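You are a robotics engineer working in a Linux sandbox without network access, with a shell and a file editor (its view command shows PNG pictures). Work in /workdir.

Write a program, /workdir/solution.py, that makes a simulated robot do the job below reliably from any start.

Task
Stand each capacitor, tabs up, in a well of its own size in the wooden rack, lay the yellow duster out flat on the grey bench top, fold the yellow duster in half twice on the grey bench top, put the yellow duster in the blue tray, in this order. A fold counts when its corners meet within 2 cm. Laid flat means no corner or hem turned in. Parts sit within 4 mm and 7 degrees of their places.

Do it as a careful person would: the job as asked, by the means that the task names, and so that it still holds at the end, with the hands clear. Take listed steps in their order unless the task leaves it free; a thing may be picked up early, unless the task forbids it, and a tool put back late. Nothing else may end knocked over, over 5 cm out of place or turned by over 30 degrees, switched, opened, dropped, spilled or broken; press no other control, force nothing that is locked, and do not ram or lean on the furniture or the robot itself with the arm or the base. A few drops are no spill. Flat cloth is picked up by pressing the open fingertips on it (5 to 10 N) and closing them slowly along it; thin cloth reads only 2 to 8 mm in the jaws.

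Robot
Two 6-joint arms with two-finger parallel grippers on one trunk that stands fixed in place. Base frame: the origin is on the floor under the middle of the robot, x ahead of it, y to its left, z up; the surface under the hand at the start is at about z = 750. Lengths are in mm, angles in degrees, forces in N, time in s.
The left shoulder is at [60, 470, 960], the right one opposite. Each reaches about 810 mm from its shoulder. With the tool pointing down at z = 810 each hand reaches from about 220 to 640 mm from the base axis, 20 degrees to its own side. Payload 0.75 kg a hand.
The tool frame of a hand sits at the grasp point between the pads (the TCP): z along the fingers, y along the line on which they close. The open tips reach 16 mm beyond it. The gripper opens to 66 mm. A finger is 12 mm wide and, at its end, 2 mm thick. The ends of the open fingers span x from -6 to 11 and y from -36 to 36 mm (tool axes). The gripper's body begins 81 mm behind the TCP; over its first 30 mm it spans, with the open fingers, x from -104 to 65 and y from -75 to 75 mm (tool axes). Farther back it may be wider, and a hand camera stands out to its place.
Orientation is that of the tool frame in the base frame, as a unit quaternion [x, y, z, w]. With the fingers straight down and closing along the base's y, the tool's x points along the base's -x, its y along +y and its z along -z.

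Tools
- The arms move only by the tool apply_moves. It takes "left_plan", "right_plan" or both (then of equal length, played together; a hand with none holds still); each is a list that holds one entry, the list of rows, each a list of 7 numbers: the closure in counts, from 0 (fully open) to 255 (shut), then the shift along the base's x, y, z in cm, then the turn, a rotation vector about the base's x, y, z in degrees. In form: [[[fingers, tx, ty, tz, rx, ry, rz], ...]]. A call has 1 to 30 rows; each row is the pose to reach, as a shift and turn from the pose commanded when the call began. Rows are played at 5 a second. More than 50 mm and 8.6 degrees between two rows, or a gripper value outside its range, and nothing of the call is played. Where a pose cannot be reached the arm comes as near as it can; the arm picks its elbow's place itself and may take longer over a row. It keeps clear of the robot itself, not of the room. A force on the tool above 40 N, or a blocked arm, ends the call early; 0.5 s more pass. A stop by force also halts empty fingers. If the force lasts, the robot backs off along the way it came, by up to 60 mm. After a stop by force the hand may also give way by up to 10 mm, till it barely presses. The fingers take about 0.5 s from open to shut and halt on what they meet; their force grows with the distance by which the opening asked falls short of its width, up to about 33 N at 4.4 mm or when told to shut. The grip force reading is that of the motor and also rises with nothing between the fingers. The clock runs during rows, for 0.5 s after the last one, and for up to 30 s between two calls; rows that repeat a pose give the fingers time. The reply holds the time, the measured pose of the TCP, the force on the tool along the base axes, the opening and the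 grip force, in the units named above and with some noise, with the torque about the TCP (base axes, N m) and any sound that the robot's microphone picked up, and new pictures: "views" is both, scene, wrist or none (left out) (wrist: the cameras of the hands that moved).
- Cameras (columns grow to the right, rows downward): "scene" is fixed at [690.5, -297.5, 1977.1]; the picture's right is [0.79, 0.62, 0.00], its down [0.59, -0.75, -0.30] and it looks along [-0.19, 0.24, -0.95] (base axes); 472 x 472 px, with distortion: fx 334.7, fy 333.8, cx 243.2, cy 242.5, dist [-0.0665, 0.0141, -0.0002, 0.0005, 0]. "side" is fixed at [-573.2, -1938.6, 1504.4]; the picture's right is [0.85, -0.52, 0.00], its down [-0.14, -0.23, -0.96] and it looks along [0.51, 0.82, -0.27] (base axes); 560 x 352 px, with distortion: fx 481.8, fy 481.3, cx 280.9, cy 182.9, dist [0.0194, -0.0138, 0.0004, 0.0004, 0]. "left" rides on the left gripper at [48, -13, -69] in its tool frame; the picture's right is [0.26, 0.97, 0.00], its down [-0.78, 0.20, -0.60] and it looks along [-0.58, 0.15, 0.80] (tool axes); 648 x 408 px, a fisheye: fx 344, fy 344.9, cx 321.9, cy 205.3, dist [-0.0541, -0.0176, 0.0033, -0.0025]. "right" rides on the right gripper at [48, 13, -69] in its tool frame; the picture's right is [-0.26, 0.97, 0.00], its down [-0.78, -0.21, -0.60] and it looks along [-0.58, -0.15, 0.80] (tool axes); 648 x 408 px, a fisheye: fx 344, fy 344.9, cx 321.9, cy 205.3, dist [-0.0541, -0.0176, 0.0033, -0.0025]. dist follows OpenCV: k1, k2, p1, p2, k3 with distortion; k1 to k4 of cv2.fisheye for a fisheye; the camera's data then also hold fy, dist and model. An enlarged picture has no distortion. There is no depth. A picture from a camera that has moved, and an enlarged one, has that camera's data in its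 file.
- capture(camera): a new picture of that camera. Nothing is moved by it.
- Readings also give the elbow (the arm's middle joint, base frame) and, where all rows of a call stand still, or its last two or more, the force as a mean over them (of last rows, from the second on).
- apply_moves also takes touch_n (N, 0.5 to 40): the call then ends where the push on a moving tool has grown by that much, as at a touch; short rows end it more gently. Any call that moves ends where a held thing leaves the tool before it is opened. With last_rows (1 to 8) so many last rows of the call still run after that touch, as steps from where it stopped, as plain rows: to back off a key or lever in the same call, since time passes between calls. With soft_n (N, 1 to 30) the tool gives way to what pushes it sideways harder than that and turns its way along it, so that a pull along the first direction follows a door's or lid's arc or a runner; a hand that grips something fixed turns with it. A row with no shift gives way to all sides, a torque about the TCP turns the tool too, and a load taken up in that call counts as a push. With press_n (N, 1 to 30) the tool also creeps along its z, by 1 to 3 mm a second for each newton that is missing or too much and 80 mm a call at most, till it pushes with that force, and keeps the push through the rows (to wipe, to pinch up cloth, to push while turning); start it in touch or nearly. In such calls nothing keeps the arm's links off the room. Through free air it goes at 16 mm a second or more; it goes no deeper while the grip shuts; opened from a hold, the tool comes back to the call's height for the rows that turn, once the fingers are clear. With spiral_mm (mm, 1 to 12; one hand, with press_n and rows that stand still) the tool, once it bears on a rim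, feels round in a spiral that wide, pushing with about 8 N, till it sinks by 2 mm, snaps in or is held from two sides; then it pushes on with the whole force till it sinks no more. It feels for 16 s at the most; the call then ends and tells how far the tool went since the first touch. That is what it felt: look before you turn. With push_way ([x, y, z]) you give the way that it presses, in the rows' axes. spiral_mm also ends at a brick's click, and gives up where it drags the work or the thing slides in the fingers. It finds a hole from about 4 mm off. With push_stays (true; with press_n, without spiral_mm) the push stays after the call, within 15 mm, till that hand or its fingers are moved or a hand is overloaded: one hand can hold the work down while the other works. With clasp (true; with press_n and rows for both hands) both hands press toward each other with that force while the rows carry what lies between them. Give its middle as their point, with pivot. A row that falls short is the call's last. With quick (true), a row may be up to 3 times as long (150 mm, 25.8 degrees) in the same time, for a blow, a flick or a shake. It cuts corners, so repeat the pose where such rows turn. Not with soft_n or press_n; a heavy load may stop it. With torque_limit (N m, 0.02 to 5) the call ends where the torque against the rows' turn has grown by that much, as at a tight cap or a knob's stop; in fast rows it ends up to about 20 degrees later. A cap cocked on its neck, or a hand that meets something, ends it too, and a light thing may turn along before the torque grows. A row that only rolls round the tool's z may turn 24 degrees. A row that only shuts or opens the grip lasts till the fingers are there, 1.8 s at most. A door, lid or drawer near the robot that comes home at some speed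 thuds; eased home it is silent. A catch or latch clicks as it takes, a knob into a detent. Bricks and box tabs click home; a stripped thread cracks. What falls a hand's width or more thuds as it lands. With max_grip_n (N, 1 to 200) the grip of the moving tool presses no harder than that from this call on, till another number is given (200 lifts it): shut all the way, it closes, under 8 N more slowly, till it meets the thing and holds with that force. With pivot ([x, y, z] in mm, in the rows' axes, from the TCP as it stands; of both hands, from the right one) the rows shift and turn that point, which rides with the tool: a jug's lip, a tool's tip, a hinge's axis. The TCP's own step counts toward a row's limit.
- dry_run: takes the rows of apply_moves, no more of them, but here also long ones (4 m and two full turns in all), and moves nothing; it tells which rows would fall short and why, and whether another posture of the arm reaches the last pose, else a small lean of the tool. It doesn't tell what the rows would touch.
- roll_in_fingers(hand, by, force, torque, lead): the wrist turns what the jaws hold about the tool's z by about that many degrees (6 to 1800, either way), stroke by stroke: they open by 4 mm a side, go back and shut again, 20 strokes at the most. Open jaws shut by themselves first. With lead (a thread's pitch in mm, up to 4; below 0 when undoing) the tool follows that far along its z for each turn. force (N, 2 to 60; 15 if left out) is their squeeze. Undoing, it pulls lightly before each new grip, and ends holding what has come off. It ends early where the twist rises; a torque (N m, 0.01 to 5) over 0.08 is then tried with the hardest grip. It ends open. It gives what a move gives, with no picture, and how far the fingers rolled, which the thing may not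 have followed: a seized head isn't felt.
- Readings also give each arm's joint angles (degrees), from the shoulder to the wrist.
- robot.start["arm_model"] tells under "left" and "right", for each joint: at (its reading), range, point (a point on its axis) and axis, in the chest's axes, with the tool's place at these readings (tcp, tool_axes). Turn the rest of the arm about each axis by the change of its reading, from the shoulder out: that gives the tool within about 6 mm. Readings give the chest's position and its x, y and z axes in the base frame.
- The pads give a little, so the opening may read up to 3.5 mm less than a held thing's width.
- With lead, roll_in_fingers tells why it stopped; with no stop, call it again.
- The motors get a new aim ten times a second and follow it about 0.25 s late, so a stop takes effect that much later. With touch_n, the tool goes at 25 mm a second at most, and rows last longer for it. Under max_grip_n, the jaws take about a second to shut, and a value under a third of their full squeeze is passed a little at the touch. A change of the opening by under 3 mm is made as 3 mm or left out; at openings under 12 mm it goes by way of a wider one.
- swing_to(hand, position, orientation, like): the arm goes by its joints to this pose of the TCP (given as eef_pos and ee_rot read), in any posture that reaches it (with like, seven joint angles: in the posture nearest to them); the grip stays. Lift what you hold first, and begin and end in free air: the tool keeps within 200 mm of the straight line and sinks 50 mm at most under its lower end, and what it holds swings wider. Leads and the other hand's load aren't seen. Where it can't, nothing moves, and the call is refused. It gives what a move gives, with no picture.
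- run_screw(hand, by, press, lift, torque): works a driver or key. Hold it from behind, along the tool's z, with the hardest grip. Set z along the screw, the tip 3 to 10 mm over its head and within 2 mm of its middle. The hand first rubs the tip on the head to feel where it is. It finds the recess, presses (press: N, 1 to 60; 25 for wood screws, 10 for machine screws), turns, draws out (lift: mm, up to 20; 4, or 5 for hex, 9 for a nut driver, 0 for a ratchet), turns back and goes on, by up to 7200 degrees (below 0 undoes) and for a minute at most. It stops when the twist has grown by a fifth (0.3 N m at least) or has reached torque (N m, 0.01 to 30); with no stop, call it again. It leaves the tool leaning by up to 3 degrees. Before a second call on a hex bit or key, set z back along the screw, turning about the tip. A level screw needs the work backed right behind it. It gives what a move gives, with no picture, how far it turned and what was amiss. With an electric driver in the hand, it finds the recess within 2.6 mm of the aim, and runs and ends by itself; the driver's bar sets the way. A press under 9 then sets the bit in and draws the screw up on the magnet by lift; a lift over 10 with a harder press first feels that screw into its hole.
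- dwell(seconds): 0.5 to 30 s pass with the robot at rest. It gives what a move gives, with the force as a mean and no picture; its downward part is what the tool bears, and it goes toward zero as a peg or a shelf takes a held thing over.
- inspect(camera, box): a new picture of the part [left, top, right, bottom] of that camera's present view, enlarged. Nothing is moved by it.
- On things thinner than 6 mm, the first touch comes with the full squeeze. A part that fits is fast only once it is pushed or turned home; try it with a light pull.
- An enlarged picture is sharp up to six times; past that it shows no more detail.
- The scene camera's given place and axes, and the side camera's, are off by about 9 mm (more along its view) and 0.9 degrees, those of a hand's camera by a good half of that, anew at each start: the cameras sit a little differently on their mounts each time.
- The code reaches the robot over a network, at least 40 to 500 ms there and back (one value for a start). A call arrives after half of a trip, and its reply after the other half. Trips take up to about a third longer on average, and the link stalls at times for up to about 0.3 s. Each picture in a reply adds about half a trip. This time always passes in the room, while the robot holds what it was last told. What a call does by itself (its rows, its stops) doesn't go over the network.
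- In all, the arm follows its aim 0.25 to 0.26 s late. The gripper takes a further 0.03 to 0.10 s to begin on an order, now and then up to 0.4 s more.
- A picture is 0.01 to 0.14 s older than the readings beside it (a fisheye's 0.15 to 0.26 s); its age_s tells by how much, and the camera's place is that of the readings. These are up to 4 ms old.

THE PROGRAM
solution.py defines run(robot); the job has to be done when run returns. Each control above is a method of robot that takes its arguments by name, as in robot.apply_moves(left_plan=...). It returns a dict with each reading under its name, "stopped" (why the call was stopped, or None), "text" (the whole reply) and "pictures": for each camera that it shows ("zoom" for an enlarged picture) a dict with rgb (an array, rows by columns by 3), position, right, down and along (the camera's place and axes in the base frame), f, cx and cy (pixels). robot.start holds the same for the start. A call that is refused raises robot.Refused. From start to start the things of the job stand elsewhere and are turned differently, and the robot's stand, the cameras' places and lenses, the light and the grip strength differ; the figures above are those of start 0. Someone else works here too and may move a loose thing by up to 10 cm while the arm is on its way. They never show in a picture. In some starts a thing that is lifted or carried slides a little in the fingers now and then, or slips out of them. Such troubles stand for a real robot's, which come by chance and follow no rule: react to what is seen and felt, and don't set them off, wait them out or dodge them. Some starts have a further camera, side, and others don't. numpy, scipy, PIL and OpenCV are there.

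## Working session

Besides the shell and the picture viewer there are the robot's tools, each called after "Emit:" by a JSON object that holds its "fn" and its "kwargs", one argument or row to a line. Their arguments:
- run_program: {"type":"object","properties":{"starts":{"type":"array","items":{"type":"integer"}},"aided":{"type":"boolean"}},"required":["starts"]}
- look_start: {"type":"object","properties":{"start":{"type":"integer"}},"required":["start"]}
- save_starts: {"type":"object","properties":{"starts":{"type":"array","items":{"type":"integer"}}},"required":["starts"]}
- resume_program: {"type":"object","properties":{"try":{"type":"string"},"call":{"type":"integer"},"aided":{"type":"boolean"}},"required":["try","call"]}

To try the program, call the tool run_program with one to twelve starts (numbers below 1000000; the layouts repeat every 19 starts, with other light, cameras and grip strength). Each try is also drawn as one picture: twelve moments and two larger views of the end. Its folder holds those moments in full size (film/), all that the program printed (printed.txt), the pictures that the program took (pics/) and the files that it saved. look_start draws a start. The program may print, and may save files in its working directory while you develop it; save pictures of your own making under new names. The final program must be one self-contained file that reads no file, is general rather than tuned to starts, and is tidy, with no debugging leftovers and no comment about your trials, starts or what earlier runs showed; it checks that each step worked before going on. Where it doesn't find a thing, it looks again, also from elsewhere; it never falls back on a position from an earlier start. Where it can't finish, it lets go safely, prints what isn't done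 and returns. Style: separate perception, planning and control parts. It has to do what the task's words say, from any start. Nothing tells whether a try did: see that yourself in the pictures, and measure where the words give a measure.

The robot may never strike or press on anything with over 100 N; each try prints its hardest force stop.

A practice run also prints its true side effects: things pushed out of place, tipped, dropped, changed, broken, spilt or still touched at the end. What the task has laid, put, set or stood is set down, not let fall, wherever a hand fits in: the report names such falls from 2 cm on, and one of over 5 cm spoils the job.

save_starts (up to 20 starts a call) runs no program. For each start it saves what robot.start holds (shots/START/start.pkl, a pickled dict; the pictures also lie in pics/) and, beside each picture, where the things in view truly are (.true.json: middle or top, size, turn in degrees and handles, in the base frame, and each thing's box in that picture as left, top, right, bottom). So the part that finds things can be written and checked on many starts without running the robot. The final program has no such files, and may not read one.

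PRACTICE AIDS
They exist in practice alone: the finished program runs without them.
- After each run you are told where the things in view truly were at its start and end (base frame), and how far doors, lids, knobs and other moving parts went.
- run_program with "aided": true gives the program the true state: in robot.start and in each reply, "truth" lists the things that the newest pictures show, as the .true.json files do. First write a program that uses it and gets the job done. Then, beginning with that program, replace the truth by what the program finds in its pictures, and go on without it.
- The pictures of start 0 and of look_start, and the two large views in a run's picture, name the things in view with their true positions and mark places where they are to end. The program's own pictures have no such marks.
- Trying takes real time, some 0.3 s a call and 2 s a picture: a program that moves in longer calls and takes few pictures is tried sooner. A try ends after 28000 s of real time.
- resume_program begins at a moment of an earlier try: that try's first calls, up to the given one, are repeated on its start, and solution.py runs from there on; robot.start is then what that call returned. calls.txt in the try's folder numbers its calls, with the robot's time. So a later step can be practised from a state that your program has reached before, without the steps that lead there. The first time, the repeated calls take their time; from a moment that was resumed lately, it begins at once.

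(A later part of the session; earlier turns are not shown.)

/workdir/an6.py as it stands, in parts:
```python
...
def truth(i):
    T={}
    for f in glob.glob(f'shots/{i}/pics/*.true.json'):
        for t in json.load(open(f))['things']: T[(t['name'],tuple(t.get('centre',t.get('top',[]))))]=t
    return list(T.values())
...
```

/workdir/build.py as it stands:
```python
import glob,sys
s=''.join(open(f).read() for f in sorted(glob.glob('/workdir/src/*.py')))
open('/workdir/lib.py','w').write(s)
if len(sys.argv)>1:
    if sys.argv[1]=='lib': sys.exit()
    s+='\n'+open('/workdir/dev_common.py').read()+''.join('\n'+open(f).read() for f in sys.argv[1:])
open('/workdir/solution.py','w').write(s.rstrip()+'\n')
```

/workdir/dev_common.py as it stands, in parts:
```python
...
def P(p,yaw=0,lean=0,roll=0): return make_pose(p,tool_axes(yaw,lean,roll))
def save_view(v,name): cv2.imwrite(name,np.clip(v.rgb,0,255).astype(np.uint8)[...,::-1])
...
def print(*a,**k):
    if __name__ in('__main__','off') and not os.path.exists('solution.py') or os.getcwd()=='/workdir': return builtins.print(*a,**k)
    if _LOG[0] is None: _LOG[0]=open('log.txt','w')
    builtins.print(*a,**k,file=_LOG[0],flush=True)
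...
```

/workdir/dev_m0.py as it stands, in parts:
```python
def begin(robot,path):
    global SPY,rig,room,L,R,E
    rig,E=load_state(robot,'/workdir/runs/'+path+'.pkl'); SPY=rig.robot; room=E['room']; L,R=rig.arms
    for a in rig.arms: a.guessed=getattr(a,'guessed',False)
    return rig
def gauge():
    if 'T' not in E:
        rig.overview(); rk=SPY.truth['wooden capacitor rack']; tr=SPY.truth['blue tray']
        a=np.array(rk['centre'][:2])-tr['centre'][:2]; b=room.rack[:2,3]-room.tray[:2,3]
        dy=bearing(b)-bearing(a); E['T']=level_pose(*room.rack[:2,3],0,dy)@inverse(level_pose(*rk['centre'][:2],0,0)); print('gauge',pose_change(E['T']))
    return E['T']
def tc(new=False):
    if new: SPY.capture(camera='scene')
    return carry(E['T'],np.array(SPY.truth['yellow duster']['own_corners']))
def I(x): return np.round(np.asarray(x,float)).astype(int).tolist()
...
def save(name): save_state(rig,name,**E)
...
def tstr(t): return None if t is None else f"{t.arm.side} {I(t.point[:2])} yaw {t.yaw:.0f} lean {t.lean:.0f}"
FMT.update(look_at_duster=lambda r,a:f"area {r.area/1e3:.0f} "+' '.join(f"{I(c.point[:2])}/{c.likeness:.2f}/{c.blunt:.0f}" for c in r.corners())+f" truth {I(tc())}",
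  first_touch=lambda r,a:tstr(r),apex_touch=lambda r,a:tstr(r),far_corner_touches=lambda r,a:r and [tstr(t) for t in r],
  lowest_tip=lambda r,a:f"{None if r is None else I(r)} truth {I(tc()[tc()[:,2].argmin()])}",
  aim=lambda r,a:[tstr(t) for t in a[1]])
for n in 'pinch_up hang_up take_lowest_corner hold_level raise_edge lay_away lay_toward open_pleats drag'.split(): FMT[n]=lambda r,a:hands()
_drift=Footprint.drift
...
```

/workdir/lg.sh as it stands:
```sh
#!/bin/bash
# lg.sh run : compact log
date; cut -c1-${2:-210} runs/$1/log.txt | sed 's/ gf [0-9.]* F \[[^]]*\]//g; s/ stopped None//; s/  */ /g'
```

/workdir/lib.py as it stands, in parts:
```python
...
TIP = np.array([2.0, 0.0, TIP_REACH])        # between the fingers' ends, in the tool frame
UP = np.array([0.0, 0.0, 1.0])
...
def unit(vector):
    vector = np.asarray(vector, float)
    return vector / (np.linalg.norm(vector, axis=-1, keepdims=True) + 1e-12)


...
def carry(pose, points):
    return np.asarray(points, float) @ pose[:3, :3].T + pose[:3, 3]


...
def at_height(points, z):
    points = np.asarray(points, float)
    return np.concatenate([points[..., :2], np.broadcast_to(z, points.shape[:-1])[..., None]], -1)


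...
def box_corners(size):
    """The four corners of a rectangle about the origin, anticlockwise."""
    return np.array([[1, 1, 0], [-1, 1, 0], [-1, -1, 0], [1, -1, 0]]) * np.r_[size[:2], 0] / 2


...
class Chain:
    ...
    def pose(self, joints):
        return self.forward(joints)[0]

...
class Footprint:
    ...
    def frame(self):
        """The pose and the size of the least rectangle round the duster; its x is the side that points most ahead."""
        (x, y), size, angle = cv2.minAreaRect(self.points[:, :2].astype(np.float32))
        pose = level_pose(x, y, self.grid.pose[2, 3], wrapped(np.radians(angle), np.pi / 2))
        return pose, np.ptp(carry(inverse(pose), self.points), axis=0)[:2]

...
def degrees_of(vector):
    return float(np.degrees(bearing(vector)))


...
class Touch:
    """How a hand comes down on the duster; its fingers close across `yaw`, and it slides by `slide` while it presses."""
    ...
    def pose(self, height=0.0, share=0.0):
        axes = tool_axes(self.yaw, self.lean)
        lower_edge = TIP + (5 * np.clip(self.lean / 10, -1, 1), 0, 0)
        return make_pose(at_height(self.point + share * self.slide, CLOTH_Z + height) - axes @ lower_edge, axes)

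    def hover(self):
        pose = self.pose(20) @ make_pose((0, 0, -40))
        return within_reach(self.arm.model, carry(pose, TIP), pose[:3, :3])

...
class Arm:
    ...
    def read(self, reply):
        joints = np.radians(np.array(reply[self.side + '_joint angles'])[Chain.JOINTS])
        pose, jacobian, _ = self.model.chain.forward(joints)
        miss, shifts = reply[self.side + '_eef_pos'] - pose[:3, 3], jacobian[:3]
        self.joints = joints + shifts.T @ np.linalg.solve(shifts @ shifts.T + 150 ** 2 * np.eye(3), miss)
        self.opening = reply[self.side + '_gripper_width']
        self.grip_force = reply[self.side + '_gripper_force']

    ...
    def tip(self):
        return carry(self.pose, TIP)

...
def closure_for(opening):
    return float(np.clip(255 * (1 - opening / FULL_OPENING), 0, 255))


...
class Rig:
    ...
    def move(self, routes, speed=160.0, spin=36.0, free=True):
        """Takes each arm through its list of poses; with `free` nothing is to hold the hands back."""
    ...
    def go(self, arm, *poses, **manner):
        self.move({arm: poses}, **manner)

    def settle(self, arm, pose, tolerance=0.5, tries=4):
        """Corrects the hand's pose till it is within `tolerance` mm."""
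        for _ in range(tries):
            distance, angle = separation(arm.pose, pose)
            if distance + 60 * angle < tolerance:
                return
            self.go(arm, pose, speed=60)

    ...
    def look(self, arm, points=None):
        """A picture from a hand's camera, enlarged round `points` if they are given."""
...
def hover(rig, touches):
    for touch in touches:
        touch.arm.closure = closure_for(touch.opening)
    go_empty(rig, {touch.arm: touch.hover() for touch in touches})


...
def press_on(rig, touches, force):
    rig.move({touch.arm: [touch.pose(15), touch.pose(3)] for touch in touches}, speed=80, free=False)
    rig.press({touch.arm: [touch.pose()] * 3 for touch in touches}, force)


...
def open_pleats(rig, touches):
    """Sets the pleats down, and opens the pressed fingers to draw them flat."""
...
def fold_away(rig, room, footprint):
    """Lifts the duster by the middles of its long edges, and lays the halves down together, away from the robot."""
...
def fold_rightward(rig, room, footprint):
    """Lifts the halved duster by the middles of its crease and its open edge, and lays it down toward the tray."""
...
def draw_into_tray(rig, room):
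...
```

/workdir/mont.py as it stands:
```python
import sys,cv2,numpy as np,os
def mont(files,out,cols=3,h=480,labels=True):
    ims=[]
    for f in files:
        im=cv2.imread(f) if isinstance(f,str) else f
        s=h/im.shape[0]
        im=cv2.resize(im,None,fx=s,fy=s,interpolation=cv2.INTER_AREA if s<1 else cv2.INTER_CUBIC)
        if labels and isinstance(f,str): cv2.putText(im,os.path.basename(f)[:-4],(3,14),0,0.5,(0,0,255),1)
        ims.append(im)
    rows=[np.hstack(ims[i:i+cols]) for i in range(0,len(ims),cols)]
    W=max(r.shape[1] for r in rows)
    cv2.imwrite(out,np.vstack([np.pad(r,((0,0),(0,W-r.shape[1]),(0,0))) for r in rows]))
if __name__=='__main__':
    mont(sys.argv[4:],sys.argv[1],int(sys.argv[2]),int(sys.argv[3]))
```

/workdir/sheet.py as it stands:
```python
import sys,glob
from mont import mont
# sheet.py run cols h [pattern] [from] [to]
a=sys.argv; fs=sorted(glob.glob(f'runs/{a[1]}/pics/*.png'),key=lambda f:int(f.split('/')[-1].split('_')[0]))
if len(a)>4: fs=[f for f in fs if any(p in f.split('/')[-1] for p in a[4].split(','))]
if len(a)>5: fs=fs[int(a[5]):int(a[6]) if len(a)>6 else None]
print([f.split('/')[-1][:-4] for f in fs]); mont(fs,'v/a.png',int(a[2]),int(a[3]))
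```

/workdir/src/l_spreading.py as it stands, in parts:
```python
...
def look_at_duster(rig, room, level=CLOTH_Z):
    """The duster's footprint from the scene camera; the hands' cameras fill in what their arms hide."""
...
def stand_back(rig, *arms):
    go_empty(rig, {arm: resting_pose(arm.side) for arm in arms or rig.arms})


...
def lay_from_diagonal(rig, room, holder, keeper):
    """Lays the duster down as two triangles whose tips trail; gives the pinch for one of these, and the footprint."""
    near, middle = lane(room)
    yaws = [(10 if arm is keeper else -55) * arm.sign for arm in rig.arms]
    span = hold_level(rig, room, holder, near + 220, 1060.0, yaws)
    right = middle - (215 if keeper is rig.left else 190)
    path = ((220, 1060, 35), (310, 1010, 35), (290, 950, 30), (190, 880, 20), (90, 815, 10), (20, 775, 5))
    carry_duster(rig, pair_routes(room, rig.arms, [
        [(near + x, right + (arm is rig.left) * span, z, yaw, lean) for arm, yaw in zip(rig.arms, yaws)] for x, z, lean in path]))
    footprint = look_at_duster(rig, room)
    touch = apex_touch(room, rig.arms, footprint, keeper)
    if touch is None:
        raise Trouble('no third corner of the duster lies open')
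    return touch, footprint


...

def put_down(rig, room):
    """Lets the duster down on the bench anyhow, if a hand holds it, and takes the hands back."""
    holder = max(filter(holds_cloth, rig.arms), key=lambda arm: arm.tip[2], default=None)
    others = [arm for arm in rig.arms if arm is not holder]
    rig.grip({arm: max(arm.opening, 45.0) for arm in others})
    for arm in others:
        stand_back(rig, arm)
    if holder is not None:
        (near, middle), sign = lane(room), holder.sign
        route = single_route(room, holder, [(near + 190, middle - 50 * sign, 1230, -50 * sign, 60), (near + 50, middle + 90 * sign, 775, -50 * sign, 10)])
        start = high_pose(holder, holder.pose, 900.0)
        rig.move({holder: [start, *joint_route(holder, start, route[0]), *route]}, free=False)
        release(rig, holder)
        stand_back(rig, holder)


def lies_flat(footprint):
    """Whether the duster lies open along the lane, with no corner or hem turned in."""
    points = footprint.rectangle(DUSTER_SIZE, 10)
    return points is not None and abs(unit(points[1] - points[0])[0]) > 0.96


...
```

```bash
cd /workdir && sed -i 's/right = middle - (215 if keeper is rig.left else 190)/right = middle - (235 if keeper is rig.left else 205)/' src/l_spreading.py && python3 - <<'E'
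s=open('dev_m0.py').read()
s=s.replace('''  lowest_tip=lambda r,a:f"{None if r is None else I(r)} truth {I(tc()[tc()[:,2].argmin()])}",''','''  find_lowest_corner=lambda r,a:f"{I(r)} truth {I(tc()[tc()[:,2].argmin()])}",
  first_fold_touches=lambda r,a:[tstr(t) for t in r],second_fold_touches=lambda r,a:[tstr(t) for t in r],crease_touch=lambda r,a:tstr(r),lies_flat=lambda r,a:r,''')
s=s.replace('''f"area {r.area/1e3:.0f} "''','''f"area {r.area/1e3:.1f} frame {I(r.frame()[1])} "''')
s=s.replace('lay_toward ','put_down ')
s+='''
def spread(c): return round(max(np.linalg.norm(a-b) for a in c for b in c))
def hs(tag,ref=None):
    c=tc(True); t=np.zeros(3) if ref is None else ref.tip; d=c-t
    print('   #',tag,'x',I(d[:,0]),'y',I(d[:,1]),'z',I(d[:,2]),'spread',spread(c),L.opening,R.opening,'top',SPY.truth['yellow duster'].get('top',''))
_slide=slide_along
def slide_along(rig,touches,shares,force,openings=None):
    r=_slide(rig,touches,shares,force,openings); print('      slide F',force,[(t.arm.opening,t.arm.tip.round(1).tolist()) for t in touches],r['stopped'] or ''); return r
'''
open('dev_m0.py','w').write(s)
E
cat > dev_m2.py <<'E'
def run(robot):
    begin(robot,'053_start13/dragged'); gauge()
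    cd=carry_duster
    def carry2(rig,routes,speed=150.):
        cd(rig,routes,speed)
        if speed>50: hs('carried',R)
    globals()['carry_duster']=carry2
    fp=look_at_duster(rig,room); print(lies_flat(fp))
    fold_away(rig,room,fp); stand_back(rig); fp=look_at_duster(rig,room); save('folded')
    fold_rightward(rig,room,fp); stand_back(rig); hs('folded2'); save('folded2')
    draw_into_tray(rig,room); stand_back(rig); hs('tray'); look_at_duster(rig,room)
E
python3 build.py dev_m0.py dev_m2.py
```

```text
(no output)
```

Emit:
{"fn": "resume_program", "kwargs": {
  "try": "runs/053_start13",
  "call": 406,
  "aided": true
}}

```text
start 13: the program ran to its end; ended at 776 s after 55 calls; force stops 0; side effects: none; picture: runs/066_start13/film.png
truly, at the start (base frame, mm): wooden capacitor rack middle [621.0, 366.0, 764.0], turned -72.0 degrees; blue capacitor middle [427.0, 353.0, 782.0], turned -123.0 degrees; blue capacitor middle [353.0, 551.0, 782.0], turned -109.0 degrees; white capacitor middle [352.0, 221.0, 785.0], turned -55.0 degrees; white capacitor middle [349.0, 462.0, 785.0], turned -62.0 degrees; silver capacitor middle [417.0, 456.0, 789.0], turned -81.0 degrees; silver capacitor middle [478.0, 445.0, 789.0], turned -80.0 degrees; black capacitor middle [476.0, 505.0, 793.0], turned -93.0 degrees; black capacitor middle [310.0, 282.0, 793.0], turned -96.0 degrees; yellow duster middle [431.0, 66.0, 768.0], its own corners [[517.0, 90.0, 751.0], [569.0, 37.0, 763.0], [298.0, 75.0, 752.0], [399.0, 164.0, 751.0]], 26% lying open; grey bench top top [600.0, 115.0, 750.0], turned 90.0 degrees; duster tray top [450.0, -250.0, 754.0], turned -90.0 degrees; blue tray middle [450.0, -250.0, 765.0], turned -90.0 degrees
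truly, at the end (base frame, mm): wooden capacitor rack middle [622.0, 366.0, 764.0], turned -72.0 degrees; blue capacitor middle [630.0, 461.0, 790.0], turned -113.0 degrees; blue capacitor middle [575.0, 443.0, 790.0], turned -139.0 degrees; white capacitor middle [592.0, 392.0, 793.0], turned -25.0 degrees; white capacitor middle [647.0, 409.0, 793.0], turned -52.0 degrees; silver capacitor middle [608.0, 337.0, 797.0], turned -89.0 degrees; silver capacitor middle [664.0, 354.0, 797.0], turned -111.0 degrees; black capacitor middle [682.0, 296.0, 801.0], turned -73.0 degrees; black capacitor middle [627.0, 278.0, 801.0], turned -117.0 degrees; yellow duster middle [466.0, -246.0, 760.0], its own corners [[474.0, -129.0, 802.0], [477.0, -148.0, 808.0], [337.0, -213.0, 756.0], [339.0, -211.0, 755.0]], 35% lying open; grey bench top top [600.0, 115.0, 750.0], turned 90.0 degrees; duster tray top [449.0, -251.0, 754.0], turned -90.0 degrees; blue tray middle [449.0, -251.0, 765.0], turned -90.0 degrees; wire brush middle [380.0, -750.0, 770.0], turned 160.0 degrees; steel motor plate middle [120.0, -750.0, 753.0], turned 90.0 degrees
```

```bash
cd /workdir && ./lg.sh 066_start13 230; python3 sheet.py 066_start13 5 330 zoom
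```

```text
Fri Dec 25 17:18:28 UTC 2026
 look_at_duster call 408 t 675.8 area 117.7 frame [398, 301] [656, -132]/0.93/2 [268, 175]/0.92/1 [258, -117]/0.91/1 [661, 163]/0.88/1 truth [[657, -131, 751], [663, 165, 752], [269, 175, 751], [262, -117, 760]]
 lies_flat call 408 t 675.8 True
True
 first_fold_touches call 408 t 675.8 ['left [465, 160] yaw -92 lean 12', 'right [457, -109] yaw 88 lean 12']
 drift [ 1. 0. 0.] cost 0.002
 drift [ 0. 0. 0.] cost 0.002
 aim call 411 t 681.6 ['left [466, 160] yaw -92 lean 12', 'right [457, -109] yaw 88 lean 12']
 slide F 7 [(5.4, [464.5, 157.4, 753.6]), (3.8, [457.7, -109.3, 751.9])] 
 slide F 2 [(5.1, [463.9, 156.6, 753.6]), (3.5, [458.0, -109.1, 752.2])] 
 slide F -1 [(2.4, [465.4, 154.2, 755.1]), (2.2, [459.3, -103.3, 755.8])] 
 pinch_up call 417 t 696.1 L[465, 155, 765] 2.4 R[458, -104, 764] 2.2
 # carried x [4, 2, 9, -5] y [-14, 278, 289, -1] z [-185, -174, -161, -183] spread 304 2.4 2.2 top 
 # carried x [-178, -175, -164, -181] y [-15, 279, 290, -4] z [-11, -9, -10, -2] spread 305 2.4 2.2 top 
 look_at_duster call 426 t 714.0 area 59.8 frame [201, 306] [475, -130]/0.82/2 [481, 165]/0.64/0 truth [[283, -129, 752], [285, 165, 754], [296, 176, 753], [280, -119, 761]]
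STATE folded call 426 t 714.0 real 110
 second_fold_touches call 426 t 714.0 ['left [461, 20] yaw -1 lean 12', 'right [297, 23] yaw -1 lean 22']
 drift [ 2. 0. 0.] cost 0.005
 drift [ 0. 0. 0.] cost 0.009
 aim call 429 t 719.1 ['left [463, 20] yaw -1 lean 12', 'right [297, 23] yaw -1 lean 22']
 slide F 9 [(6.2, [462.5, 17.7, 754.1]), (11.6, [297.3, 20.8, 753.4])] 
 slide F 2 [(5.9, [463.3, 17.0, 754.1]), (11.3, [298.2, 21.4, 753.5])] 
 slide F -1 [(5.9, [469.4, 15.7, 759.9]), (11.3, [303.2, 22.7, 756.3])] 
 pinch_up call 435 t 733.4 L[466, 20, 760] 5.9 R[302, 23, 766] 11.3
 # carried x [85, 89, -14, -19] y [-116, -12, 0, -10] z [-152, -145, -121, -113] spread 156 5.9 10.3 top 
 # carried x [87, 85, -11, -7] y [23, 133, 120, 112] z [-16, -5, -16, -16] spread 137 5.9 10.3 top 
 # folded2 x [389, 387, 291, 295] y [16, 127, 112, 104] z [751, 762, 751, 751] spread 137 30.0 30.2 top 
STATE folded2 call 443 t 750.8 real 234
 look_at_duster call 445 t 750.8 area 29.1 frame [221, 156] [284, -32]/0.86/1 [483, -25]/0.55/3 [290, 110]/0.30/1 truth [[389, 16, 751], [387, 127, 762], [291, 112, 751], [295, 104, 751]]
 crease_touch call 445 t 750.8 right [395, -18] yaw 1 lean 5
 drift [ 1. 1. 0.] cost 0.015
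 aim call 447 t 755.6 ['right [396, -17] yaw 1 lean 5']
 slide F 9 [(1.9, [399.8, -18.3, 751.5])] 
 slide F 2 [(1.9, [400.6, -17.1, 751.7])] 
 slide F -1 [(1.9, [401.7, -15.8, 752.5])] 
 pinch_up call 453 t 764.6 L[259, 501, 1021] 30.0 R[401, -16, 765] 1.9
 # carried x [20, 23, -117, -115] y [197, 178, 112, 114] z [14, 19, -33, -34] spread 168 30.0 1.9 top 
 # tray x [476, 479, 339, 341] y [-133, -152, -217, -215] z [802, 808, 756, 755] spread 167 30.0 20.0 top 
 look_at_duster call 461 t 775.1 area 39.4 frame [244, 209] [335, -218]/0.86/2 [348, -362]/0.78/2 [533, -348]/0.36/3 truth [[476, -133, 802], [479, -152, 808], [339, -217, 756], [341, -215, 755]]
['466_zoom', '468_zoom', '486_zoom', '505_zoom', '521_zoom']
```

```bash
cd /workdir && python3 sheet.py 066_start13 5 300 zoom,left,right
```

```text
['466_zoom', '468_zoom', '470_left', '471_right', '486_zoom', '488_left', '489_right', '505_zoom', '507_right', '521_zoom']
```

View /workdir/v/a.png

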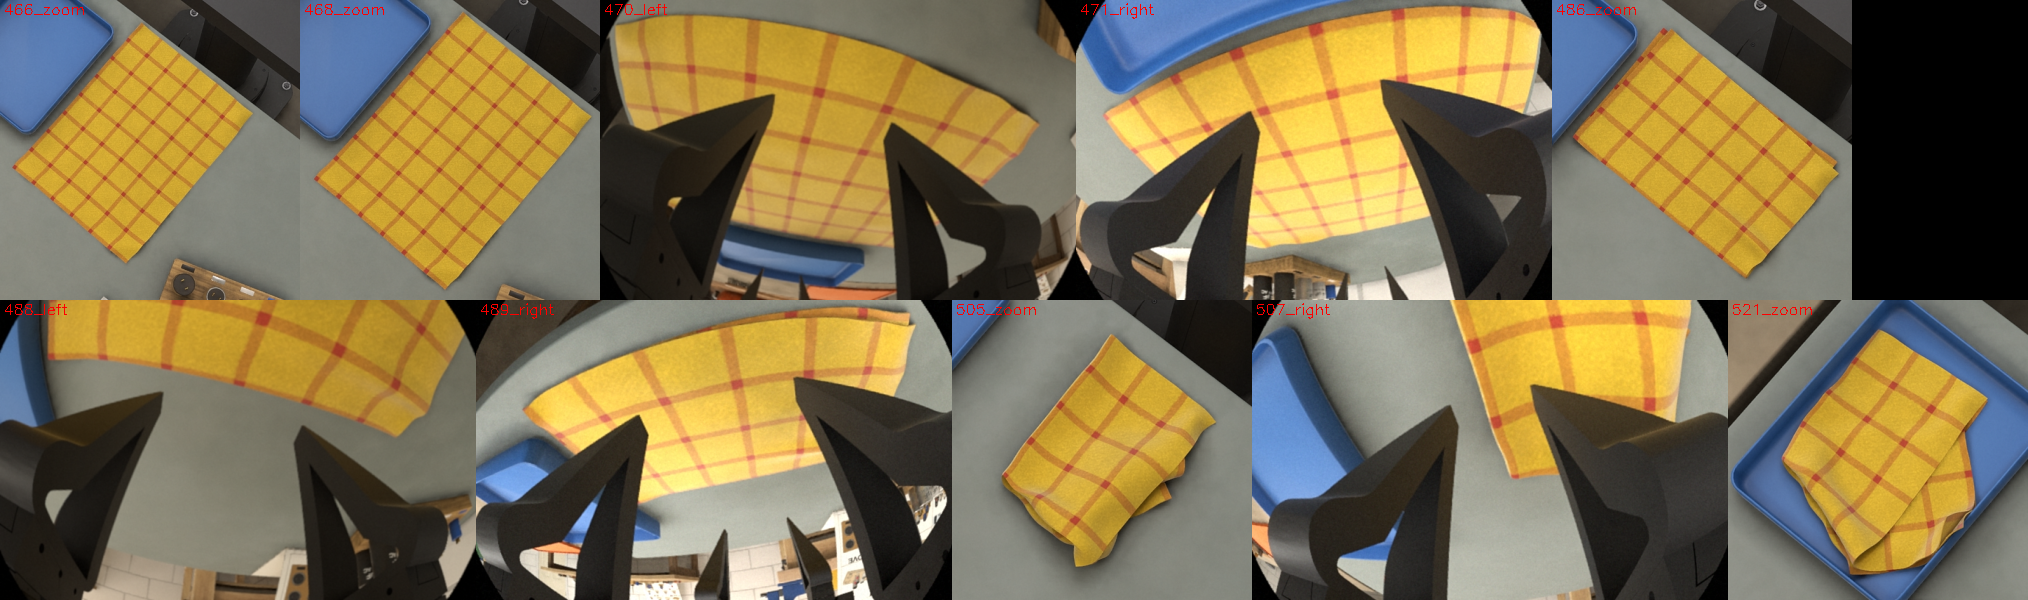

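```bash
cd /workdir
cat > dev_m3.py <<'E'
def zoom(a,tag=''):
    v=rig.look(a,carry(a.pose,TIP)+32*box_corners(np.array([2.,2]))+5*UP); save_view(v,f'z{SPY.before+len(SPY.log):04d}_{tag}.png')
def test(k,depth,op,F=9,lean=22,ease=(2,-1),grip=None,name=''):
    c=tc(True); top=c[3]+(c[2]-c[3])*k/24; e=unit(at_height(c[2]-c[3],0)); n=np.cross(e,UP)
    low=c[0]+e*((top-c[0])@e); low=c[0]+(c[1]-c[0])*(((top-c[0])@e)/((c[1]-c[0])@e)); st=(top-low)@n
    edge=low if st>0 else top
    t=Touch(R,edge+depth*n,degrees_of(n),lean,op); print('TEST',name,'row',k,'stagger %.1f'%st,'lateral',round((c[3]-c[0])@e),round((c[2]-c[1])@e),'depth',depth,'op',op,'F',F,'lean',lean)
    R.closure=closure_for(op); rig.go(R,t.hover()); rig.go(R,t.pose(12)); rig.settle(R,t.pose(6),1.0,2); press_on(rig,[t],F); print('   off',(R.tip-carry(t.pose(),TIP)).round(1)); zoom(R,name+'a')
    for _ in range(3):
        if not slide_along(rig,[t],[1],F,[0.])['stopped']: break
    zoom(R,name+'b')
    for f in ease: slide_along(rig,[t],[1]*3,f)
    zoom(R,name+'c')
    rig.move({R:[t.pose(30)]},speed=30,free=False); zoom(R,name+'d'); print('   lifted',R.opening,I(tc(True)-c))
    open_pleats(rig,[t])
def run(robot):
    begin(robot,'066_start13/folded'); gauge()
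    rig.go(R,P((300,0,880),0,22))
    test(12,10,60,name='1')
    test(18,1,50,F=7,name='2')
    test(6,10,66,name='3')
    test(15,2,50,F=5,lean=8,name='4')
E
python3 build.py dev_m0.py dev_m3.py
```

```text
(no output)
```

Emit:
{"fn": "resume_program", "kwargs": {
  "try": "runs/066_start13",
  "call": 426,
  "aided": true
}}

```text
start 13: the program ran to its end; ended at 829 s after 85 calls; force stops 0; side effects: none; picture: runs/067_start13/film.png
truly, at the start (base frame, mm): wooden capacitor rack middle [621.0, 366.0, 764.0], turned -72.0 degrees; blue capacitor middle [427.0, 353.0, 782.0], turned -123.0 degrees; blue capacitor middle [353.0, 551.0, 782.0], turned -109.0 degrees; white capacitor middle [352.0, 221.0, 785.0], turned -55.0 degrees; white capacitor middle [349.0, 462.0, 785.0], turned -62.0 degrees; silver capacitor middle [417.0, 456.0, 789.0], turned -81.0 degrees; silver capacitor middle [478.0, 445.0, 789.0], turned -80.0 degrees; black capacitor middle [476.0, 505.0, 793.0], turned -93.0 degrees; black capacitor middle [310.0, 282.0, 793.0], turned -96.0 degrees; yellow duster middle [431.0, 66.0, 768.0], its own corners [[517.0, 90.0, 751.0], [569.0, 37.0, 763.0], [298.0, 75.0, 752.0], [399.0, 164.0, 751.0]], 26% lying open; grey bench top top [600.0, 115.0, 750.0], turned 90.0 degrees; duster tray top [450.0, -250.0, 754.0], turned -90.0 degrees; blue tray middle [450.0, -250.0, 765.0], turned -90.0 degrees
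truly, at the end (base frame, mm): wooden capacitor rack middle [622.0, 366.0, 764.0], turned -72.0 degrees; blue capacitor middle [630.0, 461.0, 790.0], turned -113.0 degrees; blue capacitor middle [575.0, 443.0, 790.0], turned -139.0 degrees; white capacitor middle [592.0, 392.0, 793.0], turned -25.0 degrees; white capacitor middle [647.0, 409.0, 793.0], turned -52.0 degrees; silver capacitor middle [608.0, 337.0, 797.0], turned -89.0 degrees; silver capacitor middle [664.0, 354.0, 797.0], turned -111.0 degrees; black capacitor middle [682.0, 296.0, 801.0], turned -73.0 degrees; black capacitor middle [627.0, 278.0, 801.0], turned -117.0 degrees; yellow duster middle [353.0, 19.0, 753.0], its own corners [[255.0, -113.0, 755.0], [258.0, 154.0, 751.0], [255.0, 155.0, 756.0], [256.0, -100.0, 763.0]], 49% lying open; grey bench top top [600.0, 115.0, 750.0], turned 90.0 degrees; duster tray top [449.0, -251.0, 754.0], turned -90.0 degrees; blue tray middle [449.0, -251.0, 765.0], turned -90.0 degrees
```

```bash
cd /workdir && ./lg.sh 067_start13 230; python3 mont.py v/a.png 8 240 runs/067_start13/z*.png
```

```text
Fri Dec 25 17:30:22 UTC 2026
TEST 1 row 12 stagger 3.9 lateral 10 12 depth 10 op 60 F 9 lean 22
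 off [-2.9 0.9 -0.1]
 slide F 9 [(7.8, [294.2, 29.1, 753.4])] 
 slide F 2 [(7.0, [295.3, 29.7, 753.5])] 
 slide F -1 [(2.4, [299.6, 31.5, 757.1])] 
 lifted 2.4 [[-19, 21, 0], [-22, -22, -3], [-37, -41, 1], [-21, 27, -4]]
 slide F 4 [(59.1, [296.6, 29.7, 753.6])] 
 open_pleats call 448 t 749.0 L[257, 500, 1023] 30.5 R[288, 34, 799] 59.7
TEST 2 row 18 stagger -1.5 lateral 18 -6 depth 1 op 50 F 7 lean 22
 off [ 0.9 -2.5 2.6]
 slide F 7 [(0.0, [268.7, 69.9, 756.0])] 
 slide F 2 [(0.0, [272.8, 71.3, 758.3])] 
 slide F -1 [(0.0, [278.7, 83.6, 780.3])] 
 lifted 0.0 [[0, 0, 0], [0, 1, 0], [-2, 0, -2], [0, 0, 0]]
 slide F 4 [(50.0, [271.5, 76.6, 769.3])] 
 open_pleats call 469 t 773.9 L[257, 500, 1023] 30.5 R[277, 88, 845] 50.0
TEST 3 row 6 stagger -4.8 lateral 18 -7 depth 10 op 66 F 9 lean 22
 off [-2.1 -1.7 0.1]
 slide F 9 [(6.2, [274.5, -52.0, 753.0])] 
 slide F 2 [(3.5, [275.0, -49.7, 753.5])] 
 slide F -1 [(3.5, [278.3, -46.9, 755.8])] 
 lifted 3.5 [[-12, 41, -2], [-1, 4, 0], [-1, 9, 1], [-1, 40, 6]]
 slide F 4 [(65.9, [276.0, -48.3, 754.2])] 
 open_pleats call 491 t 803.4 L[257, 500, 1023] 30.5 R[268, -49, 795] 65.9
TEST 4 row 15 stagger -2.2 lateral 20 -2 depth 2 op 50 F 5 lean 8
 off [-0.5 -1.5 -0.9]
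 slide F 5 [(3.8, [267.1, 46.7, 751.0])] 
 slide F 2 [(3.8, [267.2, 46.6, 751.1])] 
 slide F -1 [(3.8, [268.8, 49.6, 754.1])] 
 lifted 3.8 [[-15, 20, -1], [-9, -16, 0], [-11, -15, -4], [-12, 14, 0]]
 slide F 4 [(49.7, [266.9, 47.0, 751.7])] 
 open_pleats call 511 t 829.1 L[257, 500, 1023] 30.5 R[266, 46, 795] 49.7
```

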